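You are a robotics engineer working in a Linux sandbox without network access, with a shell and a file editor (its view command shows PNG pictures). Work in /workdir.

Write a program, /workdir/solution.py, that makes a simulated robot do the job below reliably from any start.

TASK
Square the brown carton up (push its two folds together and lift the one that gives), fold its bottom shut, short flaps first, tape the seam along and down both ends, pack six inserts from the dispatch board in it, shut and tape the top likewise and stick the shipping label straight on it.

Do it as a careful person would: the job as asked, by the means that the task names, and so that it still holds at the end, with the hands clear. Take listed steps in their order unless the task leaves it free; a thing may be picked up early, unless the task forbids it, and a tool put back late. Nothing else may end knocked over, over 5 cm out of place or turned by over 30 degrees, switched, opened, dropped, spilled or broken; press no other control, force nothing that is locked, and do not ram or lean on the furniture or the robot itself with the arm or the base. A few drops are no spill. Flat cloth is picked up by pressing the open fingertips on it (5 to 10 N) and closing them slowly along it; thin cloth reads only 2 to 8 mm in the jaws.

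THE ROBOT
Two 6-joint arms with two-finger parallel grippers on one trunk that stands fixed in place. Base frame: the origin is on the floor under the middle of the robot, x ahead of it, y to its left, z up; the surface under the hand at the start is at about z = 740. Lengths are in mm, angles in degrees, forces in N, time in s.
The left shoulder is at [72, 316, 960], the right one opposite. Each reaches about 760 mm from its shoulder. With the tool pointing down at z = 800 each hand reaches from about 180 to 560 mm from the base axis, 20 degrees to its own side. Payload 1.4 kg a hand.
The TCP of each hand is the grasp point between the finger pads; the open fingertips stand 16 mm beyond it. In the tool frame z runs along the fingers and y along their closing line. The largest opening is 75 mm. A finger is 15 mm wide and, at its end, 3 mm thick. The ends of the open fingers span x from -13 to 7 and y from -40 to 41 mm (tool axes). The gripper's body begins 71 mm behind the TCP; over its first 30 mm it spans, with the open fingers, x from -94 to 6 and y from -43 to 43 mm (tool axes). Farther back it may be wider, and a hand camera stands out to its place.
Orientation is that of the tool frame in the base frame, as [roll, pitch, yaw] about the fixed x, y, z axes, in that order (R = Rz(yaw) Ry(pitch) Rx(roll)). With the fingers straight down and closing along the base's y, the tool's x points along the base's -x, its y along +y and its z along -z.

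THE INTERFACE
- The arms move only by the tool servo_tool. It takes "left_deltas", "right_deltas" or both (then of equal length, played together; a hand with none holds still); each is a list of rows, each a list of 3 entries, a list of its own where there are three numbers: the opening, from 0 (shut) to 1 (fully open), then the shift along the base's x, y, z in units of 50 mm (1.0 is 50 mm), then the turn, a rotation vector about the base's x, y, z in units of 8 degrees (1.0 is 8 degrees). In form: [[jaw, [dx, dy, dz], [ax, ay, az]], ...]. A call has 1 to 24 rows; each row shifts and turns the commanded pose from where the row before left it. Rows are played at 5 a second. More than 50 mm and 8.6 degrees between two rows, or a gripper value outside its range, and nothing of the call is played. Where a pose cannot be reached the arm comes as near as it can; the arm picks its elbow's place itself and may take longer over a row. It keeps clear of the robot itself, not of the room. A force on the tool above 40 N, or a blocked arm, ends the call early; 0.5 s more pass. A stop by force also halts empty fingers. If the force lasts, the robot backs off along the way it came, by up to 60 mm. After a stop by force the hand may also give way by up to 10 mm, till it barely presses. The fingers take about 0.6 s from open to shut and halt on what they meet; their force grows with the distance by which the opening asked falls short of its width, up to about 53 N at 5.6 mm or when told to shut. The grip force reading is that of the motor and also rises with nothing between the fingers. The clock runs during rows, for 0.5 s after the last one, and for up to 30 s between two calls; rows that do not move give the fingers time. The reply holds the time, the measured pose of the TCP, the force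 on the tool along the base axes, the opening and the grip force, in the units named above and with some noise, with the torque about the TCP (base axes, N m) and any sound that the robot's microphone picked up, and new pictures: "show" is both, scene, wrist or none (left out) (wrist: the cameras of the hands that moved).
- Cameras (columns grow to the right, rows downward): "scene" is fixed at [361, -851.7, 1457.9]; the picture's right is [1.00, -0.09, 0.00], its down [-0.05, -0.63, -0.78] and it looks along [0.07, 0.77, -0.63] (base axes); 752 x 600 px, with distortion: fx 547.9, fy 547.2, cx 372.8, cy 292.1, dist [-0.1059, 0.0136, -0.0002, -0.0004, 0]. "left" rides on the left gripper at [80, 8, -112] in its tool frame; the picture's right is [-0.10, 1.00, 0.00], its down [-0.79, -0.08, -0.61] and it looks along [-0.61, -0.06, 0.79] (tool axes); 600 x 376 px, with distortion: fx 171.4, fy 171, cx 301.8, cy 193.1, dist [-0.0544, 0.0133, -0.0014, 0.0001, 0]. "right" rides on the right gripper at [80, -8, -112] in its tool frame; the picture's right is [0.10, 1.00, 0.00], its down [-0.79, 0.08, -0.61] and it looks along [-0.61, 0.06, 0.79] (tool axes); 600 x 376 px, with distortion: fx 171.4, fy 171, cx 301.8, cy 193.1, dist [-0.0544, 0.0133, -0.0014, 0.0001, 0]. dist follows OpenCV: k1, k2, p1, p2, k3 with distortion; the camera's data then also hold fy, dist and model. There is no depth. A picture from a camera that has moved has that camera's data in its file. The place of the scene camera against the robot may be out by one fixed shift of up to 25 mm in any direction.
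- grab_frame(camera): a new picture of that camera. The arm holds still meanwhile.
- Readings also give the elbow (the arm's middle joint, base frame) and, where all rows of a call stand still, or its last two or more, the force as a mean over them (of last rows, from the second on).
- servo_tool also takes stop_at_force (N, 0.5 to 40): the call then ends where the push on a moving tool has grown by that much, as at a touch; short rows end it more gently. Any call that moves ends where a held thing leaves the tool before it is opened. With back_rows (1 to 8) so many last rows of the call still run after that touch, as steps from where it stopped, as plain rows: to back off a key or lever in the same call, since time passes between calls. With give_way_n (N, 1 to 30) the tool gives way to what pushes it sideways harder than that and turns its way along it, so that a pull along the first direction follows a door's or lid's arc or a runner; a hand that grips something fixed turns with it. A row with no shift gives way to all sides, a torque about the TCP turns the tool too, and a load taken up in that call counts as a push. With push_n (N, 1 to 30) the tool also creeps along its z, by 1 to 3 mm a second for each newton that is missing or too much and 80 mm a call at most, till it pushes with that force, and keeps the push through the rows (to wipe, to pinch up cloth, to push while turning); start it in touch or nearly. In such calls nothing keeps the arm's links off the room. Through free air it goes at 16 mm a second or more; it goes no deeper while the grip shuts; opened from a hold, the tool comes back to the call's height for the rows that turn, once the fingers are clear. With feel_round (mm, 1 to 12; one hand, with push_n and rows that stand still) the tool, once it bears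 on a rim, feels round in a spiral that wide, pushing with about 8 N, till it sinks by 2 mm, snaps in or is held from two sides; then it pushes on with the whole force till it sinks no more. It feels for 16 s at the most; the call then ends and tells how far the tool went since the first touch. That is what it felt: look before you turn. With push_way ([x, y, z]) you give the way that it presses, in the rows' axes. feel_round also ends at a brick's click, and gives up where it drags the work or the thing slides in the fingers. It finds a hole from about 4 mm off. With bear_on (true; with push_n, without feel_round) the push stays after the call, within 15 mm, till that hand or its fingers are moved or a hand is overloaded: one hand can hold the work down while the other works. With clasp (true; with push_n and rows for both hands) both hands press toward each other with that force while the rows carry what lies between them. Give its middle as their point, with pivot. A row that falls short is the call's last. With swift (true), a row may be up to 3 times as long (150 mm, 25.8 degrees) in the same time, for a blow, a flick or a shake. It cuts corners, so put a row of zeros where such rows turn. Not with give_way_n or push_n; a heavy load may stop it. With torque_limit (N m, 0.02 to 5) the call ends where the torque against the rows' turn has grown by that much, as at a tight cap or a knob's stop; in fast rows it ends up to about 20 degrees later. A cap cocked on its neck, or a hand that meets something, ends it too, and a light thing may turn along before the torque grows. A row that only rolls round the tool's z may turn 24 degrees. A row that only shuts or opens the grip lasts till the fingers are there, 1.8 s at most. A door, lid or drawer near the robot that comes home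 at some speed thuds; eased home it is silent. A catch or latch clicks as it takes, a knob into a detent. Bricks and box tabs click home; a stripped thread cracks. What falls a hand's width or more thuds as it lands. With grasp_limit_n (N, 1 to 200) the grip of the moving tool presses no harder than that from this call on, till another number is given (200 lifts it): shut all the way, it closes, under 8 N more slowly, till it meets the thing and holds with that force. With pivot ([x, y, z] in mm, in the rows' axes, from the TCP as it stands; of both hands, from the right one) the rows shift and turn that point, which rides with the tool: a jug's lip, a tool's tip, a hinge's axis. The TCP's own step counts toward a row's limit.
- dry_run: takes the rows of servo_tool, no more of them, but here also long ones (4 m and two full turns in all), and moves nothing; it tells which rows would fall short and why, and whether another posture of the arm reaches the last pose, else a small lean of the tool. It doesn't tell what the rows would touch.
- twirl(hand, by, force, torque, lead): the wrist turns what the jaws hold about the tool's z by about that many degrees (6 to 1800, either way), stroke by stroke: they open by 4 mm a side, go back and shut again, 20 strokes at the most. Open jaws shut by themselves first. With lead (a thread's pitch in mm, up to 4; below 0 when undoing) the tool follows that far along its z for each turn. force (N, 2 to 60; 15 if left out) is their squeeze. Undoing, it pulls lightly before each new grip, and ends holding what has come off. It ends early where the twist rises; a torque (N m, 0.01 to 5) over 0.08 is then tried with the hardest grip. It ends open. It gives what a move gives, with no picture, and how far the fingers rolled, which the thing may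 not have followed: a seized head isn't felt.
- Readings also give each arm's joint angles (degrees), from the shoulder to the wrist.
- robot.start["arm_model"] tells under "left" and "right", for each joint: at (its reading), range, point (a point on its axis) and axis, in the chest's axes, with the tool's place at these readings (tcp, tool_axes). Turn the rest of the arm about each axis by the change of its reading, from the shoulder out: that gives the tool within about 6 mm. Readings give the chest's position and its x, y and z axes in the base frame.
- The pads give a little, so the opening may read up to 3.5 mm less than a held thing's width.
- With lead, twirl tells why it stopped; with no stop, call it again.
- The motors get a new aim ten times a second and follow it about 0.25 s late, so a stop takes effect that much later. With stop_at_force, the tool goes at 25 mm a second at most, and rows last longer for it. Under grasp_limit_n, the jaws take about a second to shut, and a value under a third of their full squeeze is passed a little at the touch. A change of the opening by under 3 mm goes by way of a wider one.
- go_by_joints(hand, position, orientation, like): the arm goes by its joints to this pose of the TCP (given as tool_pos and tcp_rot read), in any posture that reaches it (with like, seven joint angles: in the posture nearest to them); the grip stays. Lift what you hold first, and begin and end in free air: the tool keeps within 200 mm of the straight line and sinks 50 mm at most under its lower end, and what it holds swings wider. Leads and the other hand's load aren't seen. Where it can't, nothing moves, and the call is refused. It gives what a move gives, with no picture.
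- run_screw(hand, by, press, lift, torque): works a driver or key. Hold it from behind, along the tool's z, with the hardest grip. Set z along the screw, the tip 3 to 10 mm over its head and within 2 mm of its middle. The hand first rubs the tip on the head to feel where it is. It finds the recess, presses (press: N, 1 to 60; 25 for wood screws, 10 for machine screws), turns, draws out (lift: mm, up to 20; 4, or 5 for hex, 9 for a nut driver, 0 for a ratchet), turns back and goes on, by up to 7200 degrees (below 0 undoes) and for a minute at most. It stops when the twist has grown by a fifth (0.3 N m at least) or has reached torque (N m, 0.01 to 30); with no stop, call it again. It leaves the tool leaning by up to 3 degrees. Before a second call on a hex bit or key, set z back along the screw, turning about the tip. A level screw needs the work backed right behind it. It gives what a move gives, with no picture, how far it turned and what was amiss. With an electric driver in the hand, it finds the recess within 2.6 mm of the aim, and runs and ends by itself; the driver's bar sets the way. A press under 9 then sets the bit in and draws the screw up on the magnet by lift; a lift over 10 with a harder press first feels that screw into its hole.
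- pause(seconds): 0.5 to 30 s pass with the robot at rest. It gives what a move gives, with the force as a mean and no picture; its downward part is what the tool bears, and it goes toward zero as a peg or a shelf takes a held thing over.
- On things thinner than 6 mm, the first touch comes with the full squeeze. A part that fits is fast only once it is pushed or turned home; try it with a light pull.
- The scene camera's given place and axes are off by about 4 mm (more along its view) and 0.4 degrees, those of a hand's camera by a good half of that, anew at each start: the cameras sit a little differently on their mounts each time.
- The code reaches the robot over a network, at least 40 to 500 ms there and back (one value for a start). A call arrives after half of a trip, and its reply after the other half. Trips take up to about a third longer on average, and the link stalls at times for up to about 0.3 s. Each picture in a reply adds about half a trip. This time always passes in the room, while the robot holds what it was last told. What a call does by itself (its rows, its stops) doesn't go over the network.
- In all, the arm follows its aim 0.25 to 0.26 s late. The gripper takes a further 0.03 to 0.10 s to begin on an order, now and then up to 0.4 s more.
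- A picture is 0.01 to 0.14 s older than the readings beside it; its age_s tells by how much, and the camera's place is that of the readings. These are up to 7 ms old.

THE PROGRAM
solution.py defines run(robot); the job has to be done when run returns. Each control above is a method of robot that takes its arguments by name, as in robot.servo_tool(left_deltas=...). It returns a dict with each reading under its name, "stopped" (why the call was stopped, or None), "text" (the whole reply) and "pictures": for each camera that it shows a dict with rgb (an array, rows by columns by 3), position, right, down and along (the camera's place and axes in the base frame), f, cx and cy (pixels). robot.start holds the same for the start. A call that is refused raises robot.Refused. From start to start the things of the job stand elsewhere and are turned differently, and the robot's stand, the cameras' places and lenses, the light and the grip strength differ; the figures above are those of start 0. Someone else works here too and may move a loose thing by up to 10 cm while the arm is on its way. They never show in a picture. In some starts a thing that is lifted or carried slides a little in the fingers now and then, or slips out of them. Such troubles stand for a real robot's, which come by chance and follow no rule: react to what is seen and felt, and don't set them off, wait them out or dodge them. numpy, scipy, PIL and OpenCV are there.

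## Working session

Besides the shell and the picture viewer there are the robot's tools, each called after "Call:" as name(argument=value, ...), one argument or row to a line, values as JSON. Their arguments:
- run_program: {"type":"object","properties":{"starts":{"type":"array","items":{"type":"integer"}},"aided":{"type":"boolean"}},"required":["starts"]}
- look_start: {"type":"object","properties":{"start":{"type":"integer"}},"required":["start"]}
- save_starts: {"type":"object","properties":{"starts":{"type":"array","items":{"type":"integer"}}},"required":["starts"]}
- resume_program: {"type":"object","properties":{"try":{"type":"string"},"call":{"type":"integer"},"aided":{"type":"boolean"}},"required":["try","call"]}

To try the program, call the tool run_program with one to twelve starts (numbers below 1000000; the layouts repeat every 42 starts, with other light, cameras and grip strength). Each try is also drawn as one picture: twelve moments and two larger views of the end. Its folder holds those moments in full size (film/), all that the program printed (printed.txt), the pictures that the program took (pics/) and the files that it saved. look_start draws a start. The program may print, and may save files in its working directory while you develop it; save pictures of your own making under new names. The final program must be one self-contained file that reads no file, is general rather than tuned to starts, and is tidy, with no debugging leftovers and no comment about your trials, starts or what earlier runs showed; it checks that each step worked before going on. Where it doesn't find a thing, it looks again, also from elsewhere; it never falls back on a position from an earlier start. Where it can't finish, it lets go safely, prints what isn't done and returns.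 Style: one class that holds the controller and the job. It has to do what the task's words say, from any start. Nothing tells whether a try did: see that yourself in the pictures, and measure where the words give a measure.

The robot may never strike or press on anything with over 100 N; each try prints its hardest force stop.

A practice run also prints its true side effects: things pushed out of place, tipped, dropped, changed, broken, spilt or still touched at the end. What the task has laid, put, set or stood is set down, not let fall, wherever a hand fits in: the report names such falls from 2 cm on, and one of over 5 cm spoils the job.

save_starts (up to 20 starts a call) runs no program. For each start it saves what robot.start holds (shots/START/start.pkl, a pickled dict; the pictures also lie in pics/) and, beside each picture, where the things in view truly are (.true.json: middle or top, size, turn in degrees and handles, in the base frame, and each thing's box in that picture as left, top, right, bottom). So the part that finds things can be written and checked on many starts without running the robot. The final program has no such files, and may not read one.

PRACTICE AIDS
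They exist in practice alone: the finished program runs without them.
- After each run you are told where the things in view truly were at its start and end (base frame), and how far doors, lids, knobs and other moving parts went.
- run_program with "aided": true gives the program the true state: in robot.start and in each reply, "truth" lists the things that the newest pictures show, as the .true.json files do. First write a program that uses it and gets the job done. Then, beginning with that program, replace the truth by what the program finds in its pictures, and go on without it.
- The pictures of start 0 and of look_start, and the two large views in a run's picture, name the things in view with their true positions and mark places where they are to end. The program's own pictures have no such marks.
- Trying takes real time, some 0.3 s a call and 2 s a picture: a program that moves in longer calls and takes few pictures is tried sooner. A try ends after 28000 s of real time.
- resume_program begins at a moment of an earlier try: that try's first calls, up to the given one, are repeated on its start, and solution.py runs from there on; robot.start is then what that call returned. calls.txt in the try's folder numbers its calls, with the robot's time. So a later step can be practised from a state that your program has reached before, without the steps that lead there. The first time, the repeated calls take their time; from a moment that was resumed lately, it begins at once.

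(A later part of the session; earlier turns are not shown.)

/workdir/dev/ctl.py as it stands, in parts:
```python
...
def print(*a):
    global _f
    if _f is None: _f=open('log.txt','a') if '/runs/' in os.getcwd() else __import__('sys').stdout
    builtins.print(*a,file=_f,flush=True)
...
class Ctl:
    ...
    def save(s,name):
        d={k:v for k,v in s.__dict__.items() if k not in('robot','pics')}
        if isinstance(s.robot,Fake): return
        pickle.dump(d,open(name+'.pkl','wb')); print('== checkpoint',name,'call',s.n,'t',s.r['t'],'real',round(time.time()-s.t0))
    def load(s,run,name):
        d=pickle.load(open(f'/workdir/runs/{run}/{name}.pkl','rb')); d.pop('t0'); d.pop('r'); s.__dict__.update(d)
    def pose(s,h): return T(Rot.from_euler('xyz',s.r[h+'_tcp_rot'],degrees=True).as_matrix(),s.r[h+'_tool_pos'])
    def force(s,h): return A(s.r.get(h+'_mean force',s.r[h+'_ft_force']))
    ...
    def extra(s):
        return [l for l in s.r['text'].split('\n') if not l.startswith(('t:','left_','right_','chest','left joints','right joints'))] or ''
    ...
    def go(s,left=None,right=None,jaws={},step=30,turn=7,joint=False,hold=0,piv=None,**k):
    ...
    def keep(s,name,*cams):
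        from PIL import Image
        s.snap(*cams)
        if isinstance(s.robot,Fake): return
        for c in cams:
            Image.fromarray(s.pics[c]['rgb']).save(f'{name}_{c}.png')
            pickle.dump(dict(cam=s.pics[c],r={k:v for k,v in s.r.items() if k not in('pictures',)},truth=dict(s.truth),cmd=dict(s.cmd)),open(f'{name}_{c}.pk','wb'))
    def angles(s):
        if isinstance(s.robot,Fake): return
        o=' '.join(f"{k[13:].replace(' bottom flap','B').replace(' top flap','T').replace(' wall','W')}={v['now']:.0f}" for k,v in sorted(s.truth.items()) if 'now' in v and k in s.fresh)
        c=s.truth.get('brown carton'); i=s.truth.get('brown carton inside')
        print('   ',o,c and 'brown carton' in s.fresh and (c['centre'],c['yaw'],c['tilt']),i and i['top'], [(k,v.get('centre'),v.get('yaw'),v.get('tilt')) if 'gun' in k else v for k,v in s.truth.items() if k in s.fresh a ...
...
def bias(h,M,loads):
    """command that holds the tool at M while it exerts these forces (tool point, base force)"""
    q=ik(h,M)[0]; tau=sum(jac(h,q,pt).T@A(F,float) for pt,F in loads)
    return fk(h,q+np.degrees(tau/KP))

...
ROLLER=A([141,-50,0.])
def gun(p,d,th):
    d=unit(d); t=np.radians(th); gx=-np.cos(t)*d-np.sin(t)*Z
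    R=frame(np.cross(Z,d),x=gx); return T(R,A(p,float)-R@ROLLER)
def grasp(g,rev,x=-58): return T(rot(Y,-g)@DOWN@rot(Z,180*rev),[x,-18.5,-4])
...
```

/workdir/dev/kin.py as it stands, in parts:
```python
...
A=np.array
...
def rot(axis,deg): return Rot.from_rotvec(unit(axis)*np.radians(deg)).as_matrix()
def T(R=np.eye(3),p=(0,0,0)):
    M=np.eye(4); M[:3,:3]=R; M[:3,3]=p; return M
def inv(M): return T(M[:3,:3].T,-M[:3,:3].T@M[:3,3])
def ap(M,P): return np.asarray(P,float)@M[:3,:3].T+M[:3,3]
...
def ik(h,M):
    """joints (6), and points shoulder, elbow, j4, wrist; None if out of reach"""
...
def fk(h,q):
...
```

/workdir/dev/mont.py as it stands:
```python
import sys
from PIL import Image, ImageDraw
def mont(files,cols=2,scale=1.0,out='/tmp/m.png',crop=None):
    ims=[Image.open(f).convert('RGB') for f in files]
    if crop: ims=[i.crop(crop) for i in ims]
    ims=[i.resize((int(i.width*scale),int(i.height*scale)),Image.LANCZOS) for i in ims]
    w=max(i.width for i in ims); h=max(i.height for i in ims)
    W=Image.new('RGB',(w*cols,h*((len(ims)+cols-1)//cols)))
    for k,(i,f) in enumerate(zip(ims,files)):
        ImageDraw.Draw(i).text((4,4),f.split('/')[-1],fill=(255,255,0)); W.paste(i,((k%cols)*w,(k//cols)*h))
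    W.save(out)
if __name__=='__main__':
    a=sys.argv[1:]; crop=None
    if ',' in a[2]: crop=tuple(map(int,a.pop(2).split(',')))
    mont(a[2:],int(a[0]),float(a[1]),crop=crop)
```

Call:
resume_program(
  try="021_start0",
  call=180,
  aided=true,
)

```text
start 0: the program ran to its end; ended at 328 s after 24 calls; force stops 0; side effects: pk carton front bottom is still touched; pk gun is still touched; pk carton back bottom is still touched; picture: runs/022_start0/film.png
truly, at the start (base frame, mm): brown carton middle [429.0, 29.0, 742.0], turned -92.0 degrees; insert middle [388.0, 241.0, 765.0], turned 134.0 degrees; brown carton inside top [384.0, 30.0, 828.0], turned -92.0 degrees; insert middle [330.0, 299.0, 765.0], turned 136.0 degrees; insert middle [474.0, 443.0, 765.0], turned 133.0 degrees; insert middle [460.0, 313.0, 765.0], turned 135.0 degrees; insert middle [402.0, 371.0, 765.0], turned 137.0 degrees; insert middle [532.0, 386.0, 765.0], turned 136.0 degrees; shipping label middle [485.0, -489.0, 823.0], turned -86.0 degrees; brown carton front bottom flap middle [335.0, 32.0, 742.0], turned to 0.0 degrees (shut 90.0, open 0.0); brown carton left bottom flap middle [340.0, 67.0, 749.0], turned to 0.0 degrees (shut 90.0, open 0.0); brown carton back bottom flap middle [330.0, -138.0, 752.0], turned to 0.0 degrees (shut 90.0, open 0.0); brown carton right bottom flap middle [333.0, -173.0, 745.0], turned to -0.0 degrees (shut 90.0, open 0.0); brown carton left wall middle [430.0, 64.0, 749.0], turned to 2.0 degrees (shut 90.0, open 0.0); brown carton back wall middle [424.0, -141.0, 752.0], turned to 178.0 degrees (shut 90.0, open 0.0); brown carton right wall middle [423.0, -176.0, 745.0], turned to 2.0 degrees (shut 90.0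, open 0.0)
truly, at the end (base frame, mm): brown carton middle [403.0, -128.0, 876.0], turned -25.0 degrees; insert middle [388.0, 241.0, 765.0], turned 134.0 degrees; brown carton inside top [439.0, -49.0, 921.0], turned -25.0 degrees; insert middle [330.0, 299.0, 765.0], turned 136.0 degrees; insert middle [474.0, 443.0, 765.0], turned 133.0 degrees; insert middle [460.0, 313.0, 765.0], turned 135.0 degrees; insert middle [402.0, 371.0, 765.0], turned 137.0 degrees; insert middle [532.0, 386.0, 765.0], turned 136.0 degrees; shipping label middle [485.0, -489.0, 823.0], turned -86.0 degrees; brown carton front bottom flap middle [421.0, -89.0, 933.0], turned to 81.7 degrees (shut 90.0, open 0.0); brown carton left bottom flap middle [368.0, -16.0, 923.0], turned to 90.0 degrees (shut 90.0, open 0.0); blue tape gun middle [624.0, -141.0, 1027.0], turned -44.0 degrees; brown carton back bottom flap middle [457.0, -9.0, 927.0], turned to 90.3 degrees (shut 90.0, open 0.0); brown carton left wall middle [328.0, 2.0, 876.0], turned to 89.9 degrees (shut 90.0, open 0.0); brown carton right bottom flap middle [510.0, -82.0, 923.0], turned to 90.8 degrees (shut 90.0, open 0.0); brown carton back wall middle [475.0, 30.0, 876.0], turned to 90.1 degrees (shut 90.0, open 0.0)
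truly, parts that move: brown carton front bottom flap turns from 90 (shut) to 0 (open) degrees: 0 at the start, 0 to 90.3 on the way, 81.7 at the end; brown carton left bottom flap turns from 90 (shut) to 0 (open) degrees: 0 at the start, 0 to 90.1 on the way, 90 at the end; brown carton back bottom flap turns from 90 (shut) to 0 (open) degrees: 0 at the start, -1.4 to 90.3 on the way, 90.3 at the end; brown carton right bottom flap turns from 90 (shut) to 0 (open) degrees: -0 at the start, -0 to 90.9 on the way, 90.8 at the end; brown carton left wall turns from 90 (shut) to 0 (open) degrees: 2 at the start, 2 to 89.9 on the way, 89.9 at the end; brown carton back wall turns from 90 (shut) to 0 (open) degrees: 178 at the start, 90.1 to 178 on the way, 90.1 at the end; brown carton right wall turns from 90 (shut) to 0 (open) degrees: 2 at the start, 2 to 89.9 on the way, 89.9 at the end; brown carton front top flap turns from 90 (shut) to 0 (open) degrees: 0.2 at the start, -0.4 to 3.8 on the way, -0.4 at the end
```

```bash
cd /workdir; bash dev/lg; cd runs/022_start0; python3 ../../dev/mont.py 2 1 b_scene.png d_scene.png c_left.png d_right.png
```

```text
022_start0/
0 [np.float64(5.9417027020297155), np.float64(17.691136494347404)]
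5 [np.float64(10.647293341071503), np.float64(10.647293341071503)]
10 [np.float64(3.62560484540937), np.float64(3.62560484540937)]
15 [np.float64(-3.295034409216754), np.float64(-3.295034409216754)]
    backB=40 backW=90 frontB=49 leftB=87 leftW=90 rightB=91 ([402.0, -134.0, 876.0], -24.0, 90) [437.0, -55.0, 921.0] [('blue tape gun', [357.0, -418.0, 777.0], -86.0, 0)]
[8] held t=305.5 | l p[381.7 -63.6 946.2] e[  8.1 -16.8  55.1] a8.0 F[-0.7 -0.9 12.9] o0.0 | r p[ 326.9 -362.4  918.2] e[-7.6 -1.  -4.8] a1.8 F[-2.7 -0.3 -1.4] o60.0  
    backB=87 backW=90 frontB=80 frontT=-0 leftB=90 leftW=90 rightB=91 ([403.0, -128.0, 876.0], -25.0, 90) [439.0, -49.0, 921.0] [('blue tape gun', [357.0, -418.0, 777.0], -86.0, 0)]
[15] gun t=314.3 | l p[382.  -63.3 943.7] e[  8.4 -16.5  52.6] a7.8 F[-0.3 -1.3 11.5] o0.0 | r p[ 331.7 -362.2  771.8] e[-5.6 -2.5  2. ] a1.3 F[-1.3 -0.9  2.6] o21.9  
[[ -0.9  -0.4   0.  439. ]
 [  0.4  -0.9   0.  -49. ]
 [  0.    0.    1.    0. ]
 [  0.    0.    0.    1. ]]
[21] start t=326.5 | l p[382.1 -63.5 943. ] e[  8.5 -16.7  51.9] a7.8 F[-1.3 -0.6 13.3] o0.0 | r p[ 607.6 -122.9 1086. ] e[-12.8  -2.3 -37.4] a8.1 F[-5.8  0.1 -5.5] o21.9  
    backB=90 backW=90 frontB=82 leftB=90 leftW=90 rightB=91 ([403.0, -128.0, 876.0], -25.0, 90) [439.0, -49.0, 921.0] [('blue tape gun', [624.0, -141.0, 1027.0], -44.0, 88)]
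([624.0, -141.0, 1027.0], [602.0, -129.0, 1119.0], -44.0, 88) [[ 624.8 -134.9 1028.7]
 [ 604.7 -126.1 1121. ]]
== checkpoint start call 24 t 326.5 real 72
```

View /tmp/m.png

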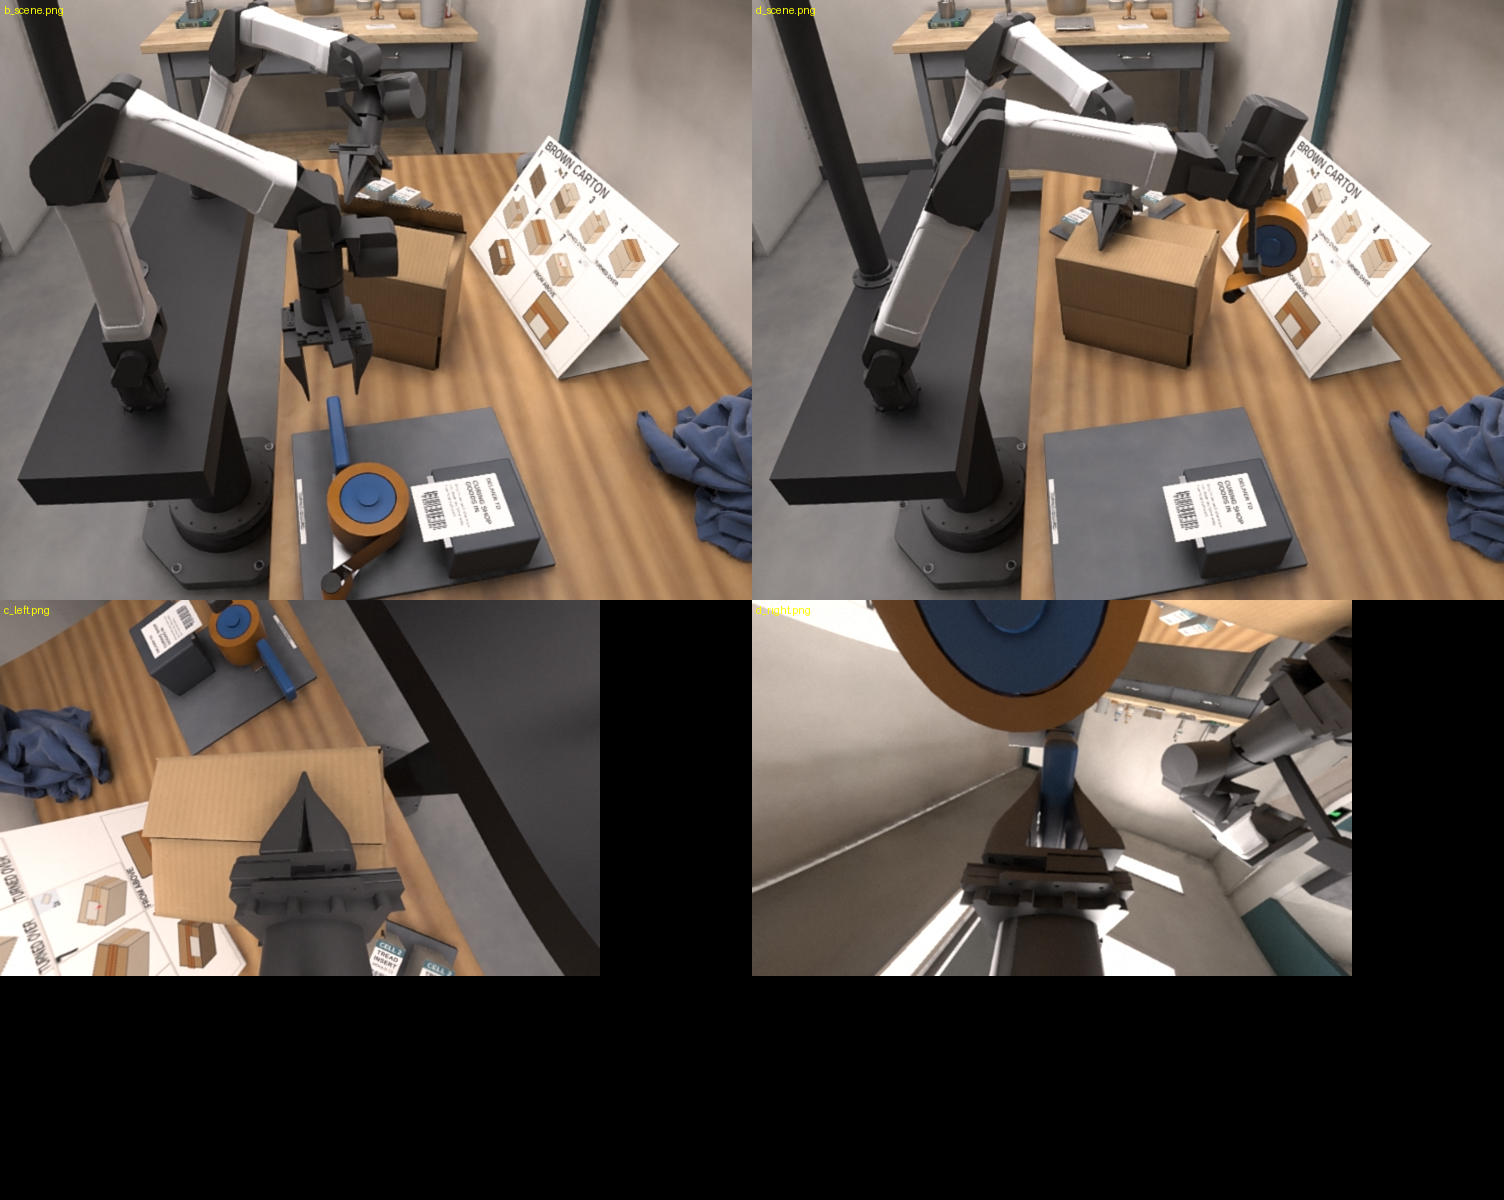

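```bash
cd /workdir; cat > solution.py <<'E'
import sys; sys.path.insert(0,'/workdir/dev')
from ctl import *
def run(robot):
    c=Ctl(robot); c.load('022_start0','start')
    C=c.C; V=grasp(10,1)@T(rot(Z,5)); d=C[:3,0]
    RP=ap(inv(V),ROLLER); W=[(ap(inv(V),[20,0,0]),Z*4)]
    def at(s,z,al,y=0): return gun(ap(C,[s,y,z]),d,al)@V
    def where(tag):
        P=c.pose('right'); G=inv(C)@P@inv(V)
        print(tag,'roller',ap(G,ROLLER),'alpha',round(np.degrees(np.arctan2(-G[2,0],-G[0,0])),1),'gz',G[:3,2]*57,'F',C[:3,:3].T@c.force('right'),c.r['stopped'] or '',c.extra())
    dq=ik('right',c.cmd['right'])[0]-ik('right',bias('right',at(-160,885,88),W))[0]; print(dq)
    def cmd(s,z,al,F=(0,0)):
        return fk('right',ik('right',bias('right',at(s,z,al),W+[(RP,d*F[0]+Z*F[1])]))[0]+dq*.5)
    where('0')
    c.go(right=cmd(-134.5,880,88,(2,0)),step=8,hold=1); where('touch')
    c.go(right=cmd(-134.5,880,88,(6,0)),step=8,hold=3); where('press'); c.keep('a','scene'); c.angles()
    for z in (895,910,925):
        c.go(right=cmd(-134.5,z,88,(5,2)),step=8,hold=1); where(z)
    c.keep('b','scene'); c.angles()
    for a in (30,60,90):
        b=np.radians(a); n=A([-np.cos(b),np.sin(b)]); t=A([n[1],-n[0]])
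        c.go(right=cmd(*(A([-122,929])+12.5*n),88,-5*n+2*t),step=8,hold=1); where(a)
    for s in (-100,-80,-60):
        c.go(right=cmd(s,941.5,88,(2,-5)),step=8,hold=1); where(s)
    c.keep('c','scene','left','right'); c.angles(); print(list(c.truth))
    c.save('top')
E
bash dev/fake
```

```text
[ 0.   2.3 -3.2 -1.4  0.   0.9]
0 roller [350.6 125.6 934.7] alpha 168.6 gz [ 7.8  5.7 56.2] F [-0.3  0.3 -0.7]  
touch roller [350.6 125.6 934.7] alpha 168.6 gz [ 7.8  5.7 56.2] F [-0.3  0.3 -0.7]  
press roller [350.6 125.6 934.7] alpha 168.6 gz [ 7.8  5.7 56.2] F [-0.3  0.3 -0.7]  
895 roller [350.6 125.6 934.7] alpha 168.6 gz [ 7.8  5.7 56.2] F [-0.3  0.3 -0.7]  
910 roller [350.6 125.6 934.7] alpha 168.6 gz [ 7.8  5.7 56.2] F [-0.3  0.3 -0.7]  
925 roller [350.6 125.6 934.7] alpha 168.6 gz [ 7.8  5.7 56.2] F [-0.3  0.3 -0.7]  
30 roller [350.6 125.6 934.7] alpha 168.6 gz [ 7.8  5.7 56.2] F [-0.3  0.3 -0.7]  
60 roller [350.6 125.6 934.7] alpha 168.6 gz [ 7.8  5.7 56.2] F [-0.3  0.3 -0.7]  
90 roller [350.6 125.6 934.7] alpha 168.6 gz [ 7.8  5.7 56.2] F [-0.3  0.3 -0.7]  
-100 roller [350.6 125.6 934.7] alpha 168.6 gz [ 7.8  5.7 56.2] F [-0.3  0.3 -0.7]  
-80 roller [350.6 125.6 934.7] alpha 168.6 gz [ 7.8  5.7 56.2] F [-0.3  0.3 -0.7]  
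-60 roller [350.6 125.6 934.7] alpha 168.6 gz [ 7.8  5.7 56.2] F [-0.3  0.3 -0.7]  
['brown carton', 'brown carton inside', 'shipping label', 'brown carton back wall', 'brown carton front bottom flap', 'brown carton back bottom flap', 'brown carton left bottom flap', 'brown carton back top flap', 'brown carton right bottom flap', 'brown carton right wall', 'brown carton left top flap', 'brown carton front top flap', 'brown carton right top flap', 'blue tape gun', 'taping board', 'label feeder', 'brown carton left wall']
```

Call:
resume_program(
  try="022_start0",
  call=204,
  aided=true,
)

```text
start 0: the program ran to its end; ended at 348 s after 16 calls; force stops 0; side effects: pk carton front bottom is still touched; pk gun is still touched; pk carton back bottom is still touched; picture: runs/023_start0/film.png
truly, at the start (base frame, mm): brown carton middle [429.0, 29.0, 742.0], turned -92.0 degrees; insert middle [388.0, 241.0, 765.0], turned 134.0 degrees; brown carton inside top [384.0, 30.0, 828.0], turned -92.0 degrees; insert middle [330.0, 299.0, 765.0], turned 136.0 degrees; insert middle [474.0, 443.0, 765.0], turned 133.0 degrees; insert middle [460.0, 313.0, 765.0], turned 135.0 degrees; insert middle [402.0, 371.0, 765.0], turned 137.0 degrees; insert middle [532.0, 386.0, 765.0], turned 136.0 degrees; shipping label middle [485.0, -489.0, 823.0], turned -86.0 degrees; brown carton front bottom flap middle [335.0, 32.0, 742.0], turned to 0.0 degrees (shut 90.0, open 0.0); brown carton left bottom flap middle [340.0, 67.0, 749.0], turned to 0.0 degrees (shut 90.0, open 0.0); brown carton back bottom flap middle [330.0, -138.0, 752.0], turned to 0.0 degrees (shut 90.0, open 0.0); brown carton right bottom flap middle [333.0, -173.0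, 745.0], turned to -0.0 degrees (shut 90.0, open 0.0); brown carton left wall middle [430.0, 64.0, 749.0], turned to 2.0 degrees (shut 90.0, open 0.0); brown carton back wall middle [424.0, -141.0, 752.0], turned to 178.0 degrees (shut 90.0, open 0.0); brown carton right wall middle [423.0, -176.0, 745.0], turned to 2.0 degrees (shut 90.0, open 0.0)
truly, at the end (base frame, mm): brown carton middle [387.0, -125.0, 876.0], turned -27.0 degrees; insert middle [388.0, 241.0, 765.0], turned 134.0 degrees; brown carton inside top [427.0, -48.0, 921.0], turned -27.0 degrees; insert middle [330.0, 299.0, 765.0], turned 136.0 degrees; insert middle [474.0, 443.0, 765.0], turned 133.0 degrees; insert middle [460.0, 313.0, 765.0], turned 135.0 degrees; insert middle [402.0, 371.0, 765.0], turned 137.0 degrees; insert middle [532.0, 386.0, 765.0], turned 136.0 degrees; shipping label middle [485.0, -489.0, 823.0], turned -86.0 degrees; brown carton front bottom flap middle [407.0, -87.0, 933.0], turned to 81.7 degrees (shut 90.0, open 0.0); brown carton left bottom flap middle [360.0, -14.0, 923.0], turned to 90.0 degrees (shut 90.0, open 0.0); blue tape gun middle [569.0, -133.0, 1055.0], turned -55.0 degrees; brown carton back bottom flap middle [453.0, -12.0, 927.0], turned to 90.3 degrees (shut 90.0, open 0.0); brown carton left wall middle [322.0, 7.0, 876.0], turned to 87.7 degrees (shut 90.0, open 0.0); brown carton right bottom flap middle [501.0, -84.0, 923.0], turned to 90.8 degrees (shut 90.0, open 0.0); brown carton back wall middle [473.0, 26.0, 876.0], turned to 92.3 degrees (shut 90.0, open 0.0)
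truly, parts that move: brown carton front bottom flap turns from 90 (shut) to 0 (open) degrees: 0 at the start, 0 to 81.7 on the way, 81.7 at the end; brown carton left bottom flap turns from 90 (shut) to 0 (open) degrees: 0 at the start, 0 to 90 on the way, 90 at the end; brown carton back bottom flap turns from 90 (shut) to 0 (open) degrees: 0 at the start, 0 to 90.3 on the way, 90.3 at the end; brown carton right bottom flap turns from 90 (shut) to 0 (open) degrees: -0 at the start, -0 to 90.9 on the way, 90.8 at the end; brown carton left wall turns from 90 (shut) to 0 (open) degrees: 2 at the start, 2 to 89.9 on the way, 87.7 at the end; brown carton back wall turns from 90 (shut) to 0 (open) degrees: 178 at the start, 90.1 to 178 on the way, 92.3 at the end; brown carton right wall turns from 90 (shut) to 0 (open) degrees: 2 at the start, 2 to 89.9 on the way, 89.9 at the end; brown carton back top flap turns from 90 (shut) to 0 (open) degrees: 2 at the start, 2 to 4.4 on the way, 4.2 at the end
```

```bash
cd /workdir; bash dev/lg; cd runs/023_start0; python3 ../../dev/mont.py 3 2 360,120,620,400 a_scene.png b_scene.png c_scene.png
```

```text
023_start0/
[ 0.   2.3 -3.2 -1.4  0.   0.9]
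0 roller [-160.3   -1.3  886.1] alpha 87.9 gz [-0.1 57.  -0.3] F [ 5.7  2.4 -6.3]  ['taken']
touch roller [-124.3    4.7  865. ] alpha 91.5 gz [-1.  57.   0.6] F [-8.6 -2.6 -3.7]  
press roller [-120.5    4.6  864.9] alpha 91.9 gz [-1.2 57.   0.6] F [-10.1  -1.6  -3.5]  
    backB=90 backW=90 frontB=82 frontT=-0 leftB=90 leftW=90 rightB=91 ([403.0, -128.0, 876.0], -25.0, 90) [439.0, -49.0, 921.0] [('blue tape gun', [600.0, -136.0, 1001.0], -85.0, 87)]
895 roller [-121.4    2.4  876.7] alpha 91.6 gz [-1.4 57.   0.4] F [-3.9 -1.3 -7.4]  
910 roller [-121.2    1.4  894.3] alpha 91.2 gz [-1.3 57.  -0.1] F [-4.3  0.9 -6.5]  
925 roller [-121.4    0.   911.3] alpha 91.1 gz [-1.3 57.  -0.3] F [-2.9  0.4 -7.8]  
    backB=90 backW=90 frontB=82 frontT=-0 leftB=90 leftW=90 rightB=91 ([403.0, -128.0, 876.0], -25.0, 90) [439.0, -49.0, 921.0] [('blue tape gun', [599.0, -133.0, 1048.0], -65.0, 88)]
30 roller [-120.5    1.2  917.3] alpha 91.1 gz [-1.4 57.  -0. ] F [-2.8  1.  -7.4]  
60 roller [-120.9    7.7  913.7] alpha 91.2 gz [-0.7 57.   1.3] F [-2.6  1.8 -5.5]  
90 roller [-122.5   10.   911.2] alpha 91.3 gz [ 0.3 57.   2.1] F [-7.7 -2.5 -2.3]  
-100 roller [-121.    13.6  904.8] alpha 88.6 gz [ 1.5 56.9  2.7] F [-10.   -1.5  -1.6]  
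-80 roller [-114.5   16.3  905.6] alpha 87.0 gz [ 3.2 56.8  2.9] F [-11.6  -1.9  -2.2]  
-60 roller [-109.5   16.7  911.3] alpha 84.6 gz [ 4.3 56.8  2.4] F [-11.1  -1.4  -1.6]  
    backB=90 backW=92 frontB=82 leftB=90 leftW=88 rightB=91 ([387.0, -125.0, 876.0], -27.0, 90) [427.0, -48.0, 921.0] [('blue tape gun', [569.0, -133.0, 1055.0], -55.0, 85)]
['brown carton', 'brown carton inside', 'shipping label', 'brown carton back wall', 'brown carton front bottom flap', 'brown carton back bottom flap', 'brown carton left bottom flap', 'brown carton back top flap', 'brown carton right bottom flap', 'b
== checkpoint top call 40 t 347.0 real 44
```

View /tmp/m.png

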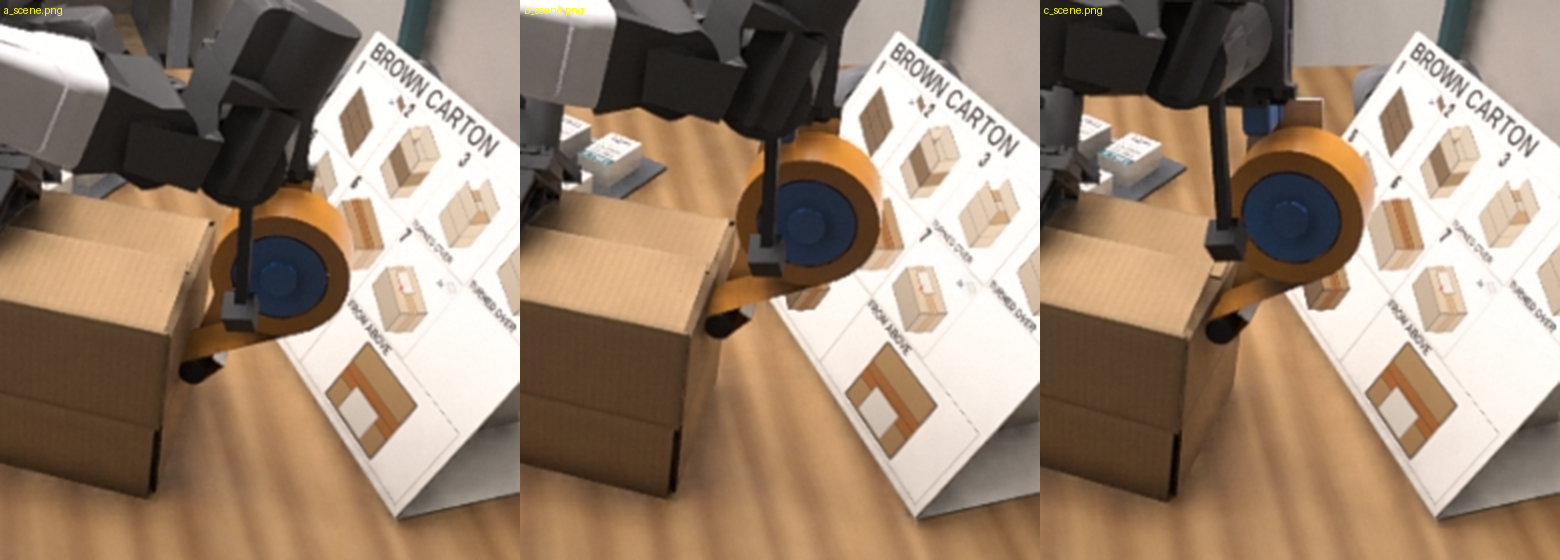

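```bash
cd /workdir/runs/023_start0; python3 ../../dev/mont.py 3 5 425,230,525,370 a_scene.png b_scene.png c_scene.png
```

```text
(no output)
```

View /tmp/m.png

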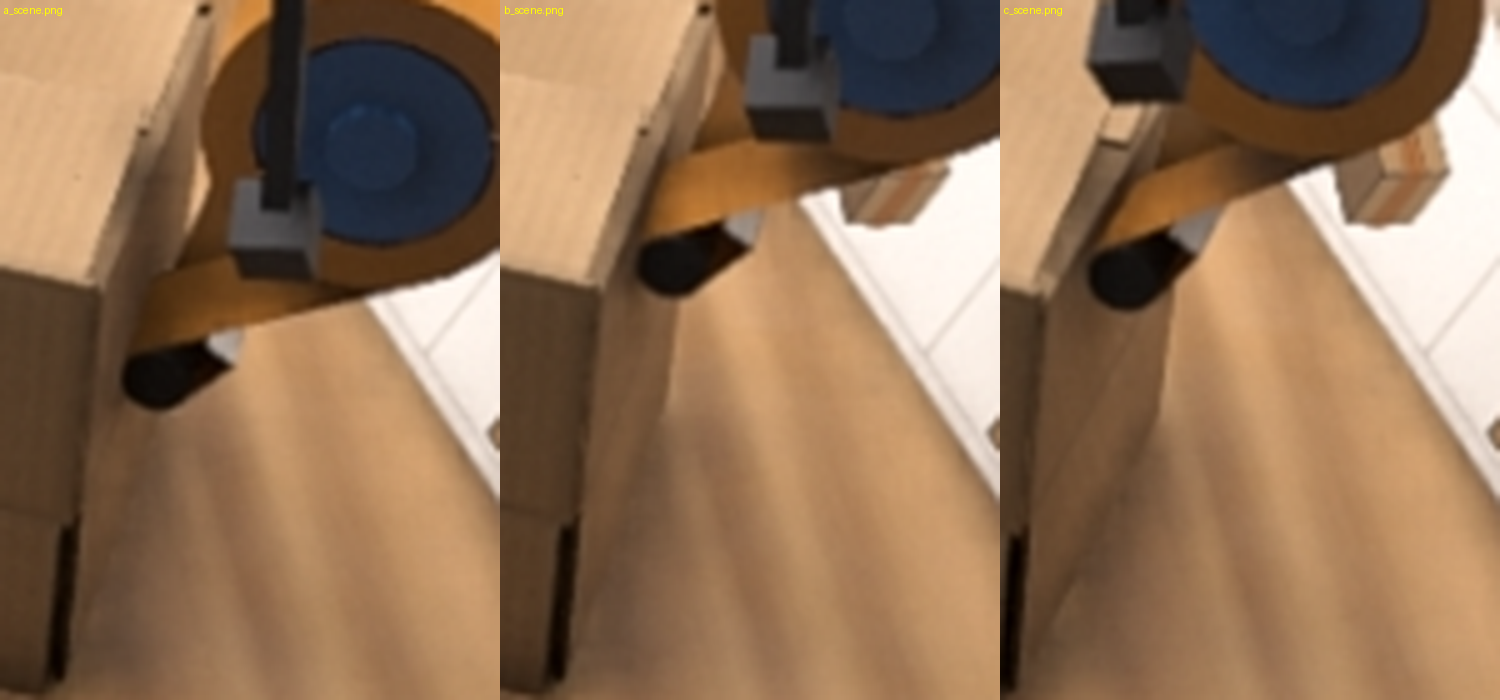

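```bash
cd /workdir; cat > solution.py <<'E'
import sys; sys.path.insert(0,'/workdir/dev')
from ctl import *
def run(robot):
    c=Ctl(robot); c.load('022_start0','start')
    C=c.C; V=grasp(10,1)@T(rot(Z,5)); d=C[:3,0]
    RP=ap(inv(V),ROLLER); W=[(ap(inv(V),[20,0,0]),Z*4)]
    def at(s,z,al,y=0): return gun(ap(C,[s,y,z]),d,al)@V
    def where(tag):
        P=c.pose('right'); G=inv(C)@P@inv(V)
        print(tag,'roller',ap(G,ROLLER),'alpha',round(np.degrees(np.arctan2(-G[2,0],-G[0,0])),1),'gz',G[:3,2]*57,'F',C[:3,:3].T@c.force('right'),c.r['stopped'] or '',c.extra())
    def cmd(s,z,al,F=(0,0)): return bias('right',at(s,z,al),W+[(RP,d*F[0]+Z*F[1])])
    c.go(right=[cmd(-175,900,88),cmd(-175,990,80),cmd(-105,985,62)],step=20,hold=1); where('over')
    c.go(right=cmd(-105,941,62,(0,-4)),step=10,hold=1); where('down')
    c.go(right=cmd(-105,941,62,(0,-14)),step=10,hold=4); where('press'); c.keep('a','scene'); c.angles()
    for s in (-90,-75):
        c.go(right=cmd(s,941,62,(3,-14)),step=5,hold=1); where(s)
    c.keep('b','scene','left'); c.angles()
    for s,al in ((-60,75),(-45,90),(-30,105),(-30,120)):
        c.go(right=cmd(s,941,al,(3,-14)),step=10,turn=4,hold=1); where(s)
    c.keep('c','scene','left'); c.angles()
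    c.go(right=cmd(-30,1000,110),step=10,hold=1); where('up')
    c.keep('d','scene','left'); c.angles()
E
bash dev/fake | tail -3
```

```text
-30 roller [350.6 125.6 934.7] alpha 168.6 gz [ 7.8  5.7 56.2] F [-0.3  0.3 -0.7]  
-30 roller [350.6 125.6 934.7] alpha 168.6 gz [ 7.8  5.7 56.2] F [-0.3  0.3 -0.7]  
up roller [350.6 125.6 934.7] alpha 168.6 gz [ 7.8  5.7 56.2] F [-0.3  0.3 -0.7]  
```

Call:
resume_program(
  try="022_start0",
  call=204,
  aided=true,
)

```text
start 0: the program ran to its end; ended at 369 s after 17 calls; force stops 0; side effects: pk gun is still touched; pk carton back bottom is still touched; pk carton front bottom is still touched; picture: runs/024_start0/film.png
truly, at the start (base frame, mm): brown carton middle [429.0, 29.0, 742.0], turned -92.0 degrees; insert middle [388.0, 241.0, 765.0], turned 134.0 degrees; brown carton inside top [384.0, 30.0, 828.0], turned -92.0 degrees; insert middle [330.0, 299.0, 765.0], turned 136.0 degrees; insert middle [474.0, 443.0, 765.0], turned 133.0 degrees; insert middle [460.0, 313.0, 765.0], turned 135.0 degrees; insert middle [402.0, 371.0, 765.0], turned 137.0 degrees; insert middle [532.0, 386.0, 765.0], turned 136.0 degrees; shipping label middle [485.0, -489.0, 823.0], turned -86.0 degrees; brown carton front bottom flap middle [335.0, 32.0, 742.0], turned to 0.0 degrees (shut 90.0, open 0.0); brown carton left bottom flap middle [340.0, 67.0, 749.0], turned to 0.0 degrees (shut 90.0, open 0.0); brown carton back bottom flap middle [330.0, -138.0, 752.0], turned to 0.0 degrees (shut 90.0, open 0.0); brown carton right bottom flap middle [333.0, -173.0, 745.0], turned to -0.0 degrees (shut 90.0, open 0.0); brown carton left wall middle [430.0, 64.0, 749.0], turned to 2.0 degrees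 (shut 90.0, open 0.0); brown carton back wall middle [424.0, -141.0, 752.0], turned to 178.0 degrees (shut 90.0, open 0.0); brown carton right wall middle [423.0, -176.0, 745.0], turned to 2.0 degrees (shut 90.0, open 0.0)
truly, at the end (base frame, mm): brown carton middle [401.0, -132.0, 876.0], turned -25.0 degrees; insert middle [388.0, 241.0, 765.0], turned 134.0 degrees; brown carton inside top [437.0, -53.0, 921.0], turned -25.0 degrees; insert middle [330.0, 299.0, 765.0], turned 136.0 degrees; insert middle [474.0, 443.0, 765.0], turned 133.0 degrees; insert middle [460.0, 313.0, 765.0], turned 135.0 degrees; insert middle [532.0, 386.0, 765.0], turned 136.0 degrees; shipping label middle [485.0, -489.0, 823.0], turned -86.0 degrees; brown carton front bottom flap middle [419.0, -93.0, 935.0], turned to 78.9 degrees (shut 90.0, open 0.0); brown carton left bottom flap middle [366.0, -20.0, 924.0], turned to 89.3 degrees (shut 90.0, open 0.0); blue tape gun middle [553.0, -117.0, 1084.0], turned 175.0 degrees; brown carton back bottom flap middle [456.0, -13.0, 933.0], turned to 82.6 degrees (shut 90.0, open 0.0); brown carton left wall middle [326.0, -2.0, 876.0], turned to 89.8 degrees (shut 90.0, open 0.0); brown carton right bottom flap middle [509.0, -85.0, 923.0], turned to 90.8 degrees (shut 90.0, open 0.0); brown carton back wall middle [474.0, 26.0, 876.0], turned to 90.2 degrees (shut 90.0, open 0.0); brown carton front top flap middle [402.0, -130.0, 783.0], turned to 2.3 degrees (shut 90.0, open 0.0)
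truly, parts that move: brown carton front bottom flap turns from 90 (shut) to 0 (open) degrees: 0 at the start, 0 to 90.3 on the way, 78.9 at the end; brown carton left bottom flap turns from 90 (shut) to 0 (open) degrees: 0 at the start, 0 to 90.6 on the way, 89.3 at the end; brown carton back bottom flap turns from 90 (shut) to 0 (open) degrees: 0 at the start, 0 to 90.3 on the way, 82.6 at the end; brown carton right bottom flap turns from 90 (shut) to 0 (open) degrees: -0 at the start, -0 to 90.8 on the way, 90.8 at the end; brown carton left wall turns from 90 (shut) to 0 (open) degrees: 2 at the start, 2 to 89.9 on the way, 89.8 at the end; brown carton back wall turns from 90 (shut) to 0 (open) degrees: 178 at the start, 90.1 to 178 on the way, 90.2 at the end; brown carton right wall turns from 90 (shut) to 0 (open) degrees: 2 at the start, 2 to 2 on the way, 2 at the end; brown carton front top flap turns from 90 (shut) to 0 (open) degrees: 2.3 at the start, 2.3 to 2.3 on the way, 2.3 at the end
```

```bash
cd /workdir; bash dev/lg; cd runs/024_start0; python3 ../../dev/mont.py 4 1.6 280,80,540,380 a_scene.png b_scene.png c_scene.png d_scene.png
```

```text
024_start0/
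over roller [-90.8   5.7 971.8] alpha 65.1 gz [-1.1 57.   1.3] F [-3.6 -2.9 -2.1]  
down roller [-97.7   3.  937.8] alpha 63.5 gz [-0.8 57.   0.5] F [-2.6 -1.8  3.4]  
[27] STOP t=338.2 | l p[381.8 -64.3 944.1] e[  8.2 -17.5  53. ] a8.0 F[-0.5 -0.5 13.8] o0.0 | r p[ 471.   -63.6 1127.8] e[26.2  7.6 97.4] a24.3 F[ 1.   0.3 10.6] o21.9 stopped in row 15 (right hand): the arm was blocked; the commanded pose is now the
press roller [-97.6   3.6 936.2] alpha 63.0 gz [-0.8 57.   0.2] F [-0.8 -0.7 10.6] stopped in row 15 (right hand): the arm was blocked; the commanded pose is now the measured one ['stops so far: 1', 'stopped in row 15 (right hand): the arm was blocke
    backB=90 backW=90 frontB=90 leftB=91 leftW=90 rightB=91 ([403.0, -127.0, 876.0], -25.0, 90) [439.0, -48.0, 921.0] [('blue tape gun', [509.0, -90.0, 1088.0], -27.0, 88)]
[29] STOP t=344.9 | l p[381.7 -64.9 945.1] e[  8.1 -18.1  54. ] a8.1 F[-1.7 -0.2  1.1] o0.0 | r p[ 463.2  -58.8 1127.8] e[ 52.2  -1.2 102. ] a29.4 F[-1.  -0.8  1.1] o21.9 stopped in row 24 (right hand): the arm was blocked; the commanded pose is now 
-90 roller [-88.2   4.  936.2] alpha 63.1 gz [-0.8 57.   0.7] F [0.6 1.1 1.1] stopped in row 24 (right hand): the arm was blocked; the commanded pose is now the measured one ['stops so far: 2', 'stopped in row 24 (right hand): the arm was blocked; th
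[30] STOP t=351.0 | l p[381.1 -65.1 946. ] e[  7.5 -18.3  54.9] a8.2 F[-0.4  0.6  2.6] o0.0 | r p[ 450.2  -53.7 1127.4] e[49.9 -0.8 97.8] a28.2 F[-0.9 -0.1  1.8] o21.9 stopped in row 24 (right hand): the arm was blocked; the commanded pose is now the
-75 roller [-75.7   5.6 936.3] alpha 62.6 gz [-0.9 57.   0.9] F [0.8 0.5 1.8] stopped in row 24 (right hand): the arm was blocked; the commanded pose is now the measured one ['stops so far: 3', 'stopped in row 24 (right hand): the arm was blocked; th
    backB=89 backW=90 frontB=90 leftB=90 leftW=90 rightB=91 ([403.0, -128.0, 876.0], -25.0, 90) [439.0, -49.0, 921.0] [('blue tape gun', [489.0, -82.0, 1088.0], -30.0, 86)]
[33] STOP t=355.6 | l p[381.1 -65.3 946.6] e[  7.5 -18.5  55.5] a8.3 F[-1.3  0.3  2. ] o0.0 | r p[ 474.   -60.1 1139.4] e[40.3  0.6 90. ] a26.5 F[-1.  -0.3  1.4] o21.9 stopped in row 11 (right hand): the arm was blocked; the commanded pose is now the
-60 roller [-60.3   0.7 939.4] alpha 74.2 gz [-0.3 57.   0.4] F [0.8 0.7 1.4] stopped in row 11 (right hand): the arm was blocked; the commanded pose is now the measured one ['stops so far: 4', 'stopped in row 11 (right hand): the arm was blocked; th
-45 roller [-32.7   1.1 939.8] alpha 90.6 gz [-1.8 57.   0.3] F [1.  2.3 9.1]  ['stops so far: 4']
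-30 roller [-18.   -0.9 944.1] alpha 105.0 gz [-2.2 57.  -0.1] F [ 1.2 -0.2  9.7]  ['stops so far: 4']
-30 roller [-15.9   1.3 943.9] alpha 121.3 gz [-1.5 57.   0.6] F [1.6 0.4 8.8]  ['stops so far: 4']
    backB=86 backW=90 frontB=90 leftB=90 leftW=90 rightB=91 ([401.0, -131.0, 876.0], -25.0, 90) [437.0, -52.0, 921.0] [('blue tape gun', [546.0, -113.0, 1032.0], 170.0, 85)]
up roller [-28.    4.6 978.2] alpha 113.3 gz [-0.6 57.   1.4] F [-1.  -0.4 -6.6]  ['stops so far: 4']
    backB=83 backW=90 frontB=79 leftB=89 leftW=90 rightB=91 ([401.0, -132.0, 876.0], -25.0, 90) [437.0, -53.0, 921.0] [('blue tape gun', [554.0, -117.0, 1083.0], 175.0, 84)]
```

View /tmp/m.png

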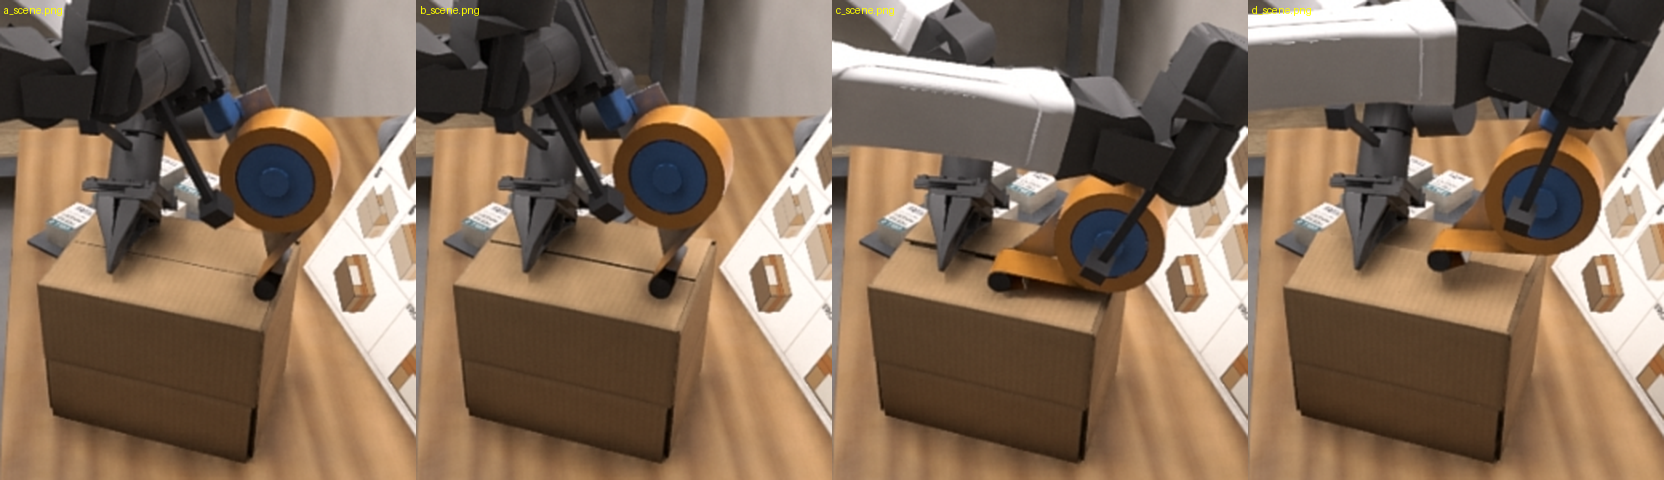

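```bash
cd /workdir; python3 - <<'E'
import pickle,glob,json
d=pickle.load(open('runs/024_start0/c_scene.pk','rb'))
for k,v in d['truth'].items():
    if 'flap' not in k and 'wall' not in k: print(v)
print(d['r']['text'])
names=set()
for f in glob.glob('shots/*/pics/*.true.json'):
    for t in json.load(open(f))['things']: names.add((t['name'],tuple(sorted(t))))
for n in sorted(names): print(n)
E
ls runs/004_start0 runs/005_start0 runs/01[5-8]_start0 | head -120
```

```text
{'name': 'brown carton', 'centre': [401.0, -131.0, 876.0], 'size': [240.0, 101.0, 4.0], 'yaw': -25.0, 'tilt': 90, 'foot_top_z': [826.0, 927.0]}
{'name': 'brown carton inside', 'top': [437.0, -52.0, 921.0], 'size': [228.0, 158.0], 'yaw': -25.0}
{'name': 'shipping label', 'centre': [485.0, -489.0, 823.0], 'size': [76.0, 114.0, 0.0], 'yaw': -86.0, 'tilt': 0, 'foot_top_z': [822.0, 824.0]}
{'name': 'blue tape gun', 'centre': [546.0, -113.0, 1032.0], 'size': [307.0, 125.0, 58.0], 'yaw': 170.0, 'tilt': 85, 'foot_top_z': [868.0, 1197.0], 'handles': [[582.0, -116.0, 1120.0]]}
{'name': 'taping board', 'centre': [435.0, -423.0, 744.0], 'size': [270.0, 330.0, 8.0], 'yaw': -86.0, 'tilt': 0, 'foot_top_z': [740.0, 748.0]}
{'name': 'label feeder', 'centre': [511.0, -487.0, 785.0], 'size': [120.0, 118.0, 75.0], 'yaw': -86.0, 'tilt': 0, 'foot_top_z': [748.0, 823.0]}
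t: 362.8
left_tool_pos: [381.0, -66.0, 947.4]
left_tcp_rot: [178.8, -40.4, -109.7]
left_ft_force: [-0.1, 0.1, 0.5]
left_torque: [0.0, 0.03, 0.01]
left_opening: 0.0
left_grip_force: 35.8
left_joint angles: [32.2, 37.6, 0.0, 77.7, 55.9, 50.4, 105.1]
left_elbow: [212.8, 204.0, 1169.1]
right_tool_pos: [574.6, -103.8, 1097.5]
right_tcp_rot: [105.0, 52.3, 173.7]
right_ft_force: [-1.6, 0.3, 8.8]
right_torque: [0.57, 1.21, -0.13]
right_opening: 21.9
right_grip_force: 53.3
right_joint angles: [4.4, 34.8, 0.0, 66.6, 11.1, 24.3, 16.0]
right_elbow: [229.9, -286.9, 1177.1]
right joints allow a turn about the tool's z of: [110.0, -120.0]
chest position: [-0.3, -0.3, 960.0]
chest axes: [[1.0, 0.0, 0.0001], [0.0, 1.0, 0.0], [-0.0001, 0.0, 1.0]]
stops so far: 4
('blue tape gun', ('box', 'centre', 'foot_top_z', 'handles', 'name', 'size', 'tilt', 'yaw'))
('brown carton', ('box', 'centre', 'foot_top_z', 'name', 'size', 'tilt', 'yaw'))
('brown carton', ('centre', 'foot_top_z', 'name', 'size', 'tilt', 'yaw'))
('brown carton back bottom flap', ('axis', 'box', 'centre', 'handles', 'moves', 'name', 'now', 'pivot', 'shut_open'))
('brown carton back top flap', ('axis', 'box', 'centre', 'handles', 'moves', 'name', 'now', 'pivot', 'shut_open'))
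('brown carton back wall', ('axis', 'box', 'centre', 'moves', 'name', 'now', 'pivot', 'shut_open'))
('brown carton front bottom flap', ('axis', 'box', 'centre', 'handles', 'moves', 'name', 'now', 'pivot', 'shut_open'))
('brown carton front top flap', ('axis', 'box', 'centre', 'handles', 'moves', 'name', 'now', 'pivot', 'shut_open'))
('brown carton front top flap', ('axis', 'centre', 'handles', 'moves', 'name', 'now', 'pivot', 'shut_open'))
('brown carton inside', ('name', 'size', 'top', 'yaw'))
('brown carton left bottom flap', ('axis', 'box', 'centre', 'handles', 'moves', 'name', 'now', 'pivot', 'shut_open'))
('brown carton left top flap', ('axis', 'box', 'centre', 'handles', 'moves', 'name', 'now', 'pivot', 'shut_open'))
('brown carton left wall', ('axis', 'box', 'centre', 'moves', 'name', 'now', 'pivot', 'shut_open'))
('brown carton right bottom flap', ('axis', 'box', 'centre', 'handles', 'moves', 'name', 'now', 'pivot', 'shut_open'))
('brown carton right bottom flap', ('axis', 'centre', 'handles', 'moves', 'name', 'now', 'pivot', 'shut_open'))
('brown carton right top flap', ('axis', 'box', 'centre', 'handles', 'moves', 'name', 'now', 'pivot', 'shut_open'))
('brown carton right top flap', ('axis', 'centre', 'handles', 'moves', 'name', 'now', 'pivot', 'shut_open'))
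('brown carton right wall', ('axis', 'box', 'centre', 'moves', 'name', 'now', 'pivot', 'shut_open'))
('brown carton right wall', ('axis', 'centre', 'moves', 'name', 'now', 'pivot', 'shut_open'))
('dispatch board', ('box', 'centre', 'foot_top_z', 'name', 'size', 'tilt', 'yaw'))
('insert', ('box', 'centre', 'foot_top_z', 'name', 'size', 'tilt', 'yaw'))
('insert', ('centre', 'foot_top_z', 'name', 'size', 'tilt', 'yaw'))
('shipping label', ('box', 'centre', 'foot_top_z', 'name', 'size', 'tilt', 'yaw'))
('shipping label', ('centre', 'foot_top_z', 'name', 'size', 'tilt', 'yaw'))
runs/004_start0:
calls.txt
film
film.png
pics
printed.txt
solution.py

runs/005_start0:
c0_right.pk
c0_right.png
c1_left.pk
c1_left.png
c3_left.pk
c3_left.png
calls.txt
film
film.png
g1_right.pk
g1_right.png
g2_right.pk
g2_right.png
g3_right.pk
g3_right.png
g4_right.pk
g4_right.png
pics
printed.txt
s_right.pk
s_right.png
s_scene.pk
s_scene.png
solution.py

runs/015_start0:
a_scene.pk
a_scene.png
b120_scene.pk
b120_scene.png
b140_scene.pk
b140_scene.png
b155_scene.pk
b155_scene.png
calls.txt
f_left.pk
f_left.png
f_scene.pk
f_scene.png
film
film.png
log.txt
pics
printed.txt
short.pkl
solution.py

runs/016_start0:
calls.txt
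film
film.png
log.txt
pics
printed.txt
solution.py
v0_left.pk
v0_left.png
v1_left.pk
v1_left.png
v2_left.pk
v2_left.png
v3_left.pk
v3_left.png
v4_left.pk
v4_left.png
v5_left.pk
v5_left.png

runs/017_start0:
a_left.pk
a_left.png
a_scene.pk
a_scene.png
b_scene.pk
b_scene.png
c_right.pk
c_right.png
c_scene.pk
c_scene.png
calls.txt
d_right.pk
d_right.png
e_right.pk
e_right.png
e_scene.pk
e_scene.png
film
film.png
log.txt
parked.pkl
pics
printed.txt
short.pkl
solution.py
turned.pkl

runs/018_start0:
calls.txt
film
film.png
log.txt
pics
printed.txt
solution.py
```

```bash
cd /workdir/runs; python3 ../dev/mont.py 2 1.4 005_start0/g1_right.png 005_start0/g2_right.png 005_start0/g3_right.png 005_start0/g4_right.png
```

```text
(no output)
```

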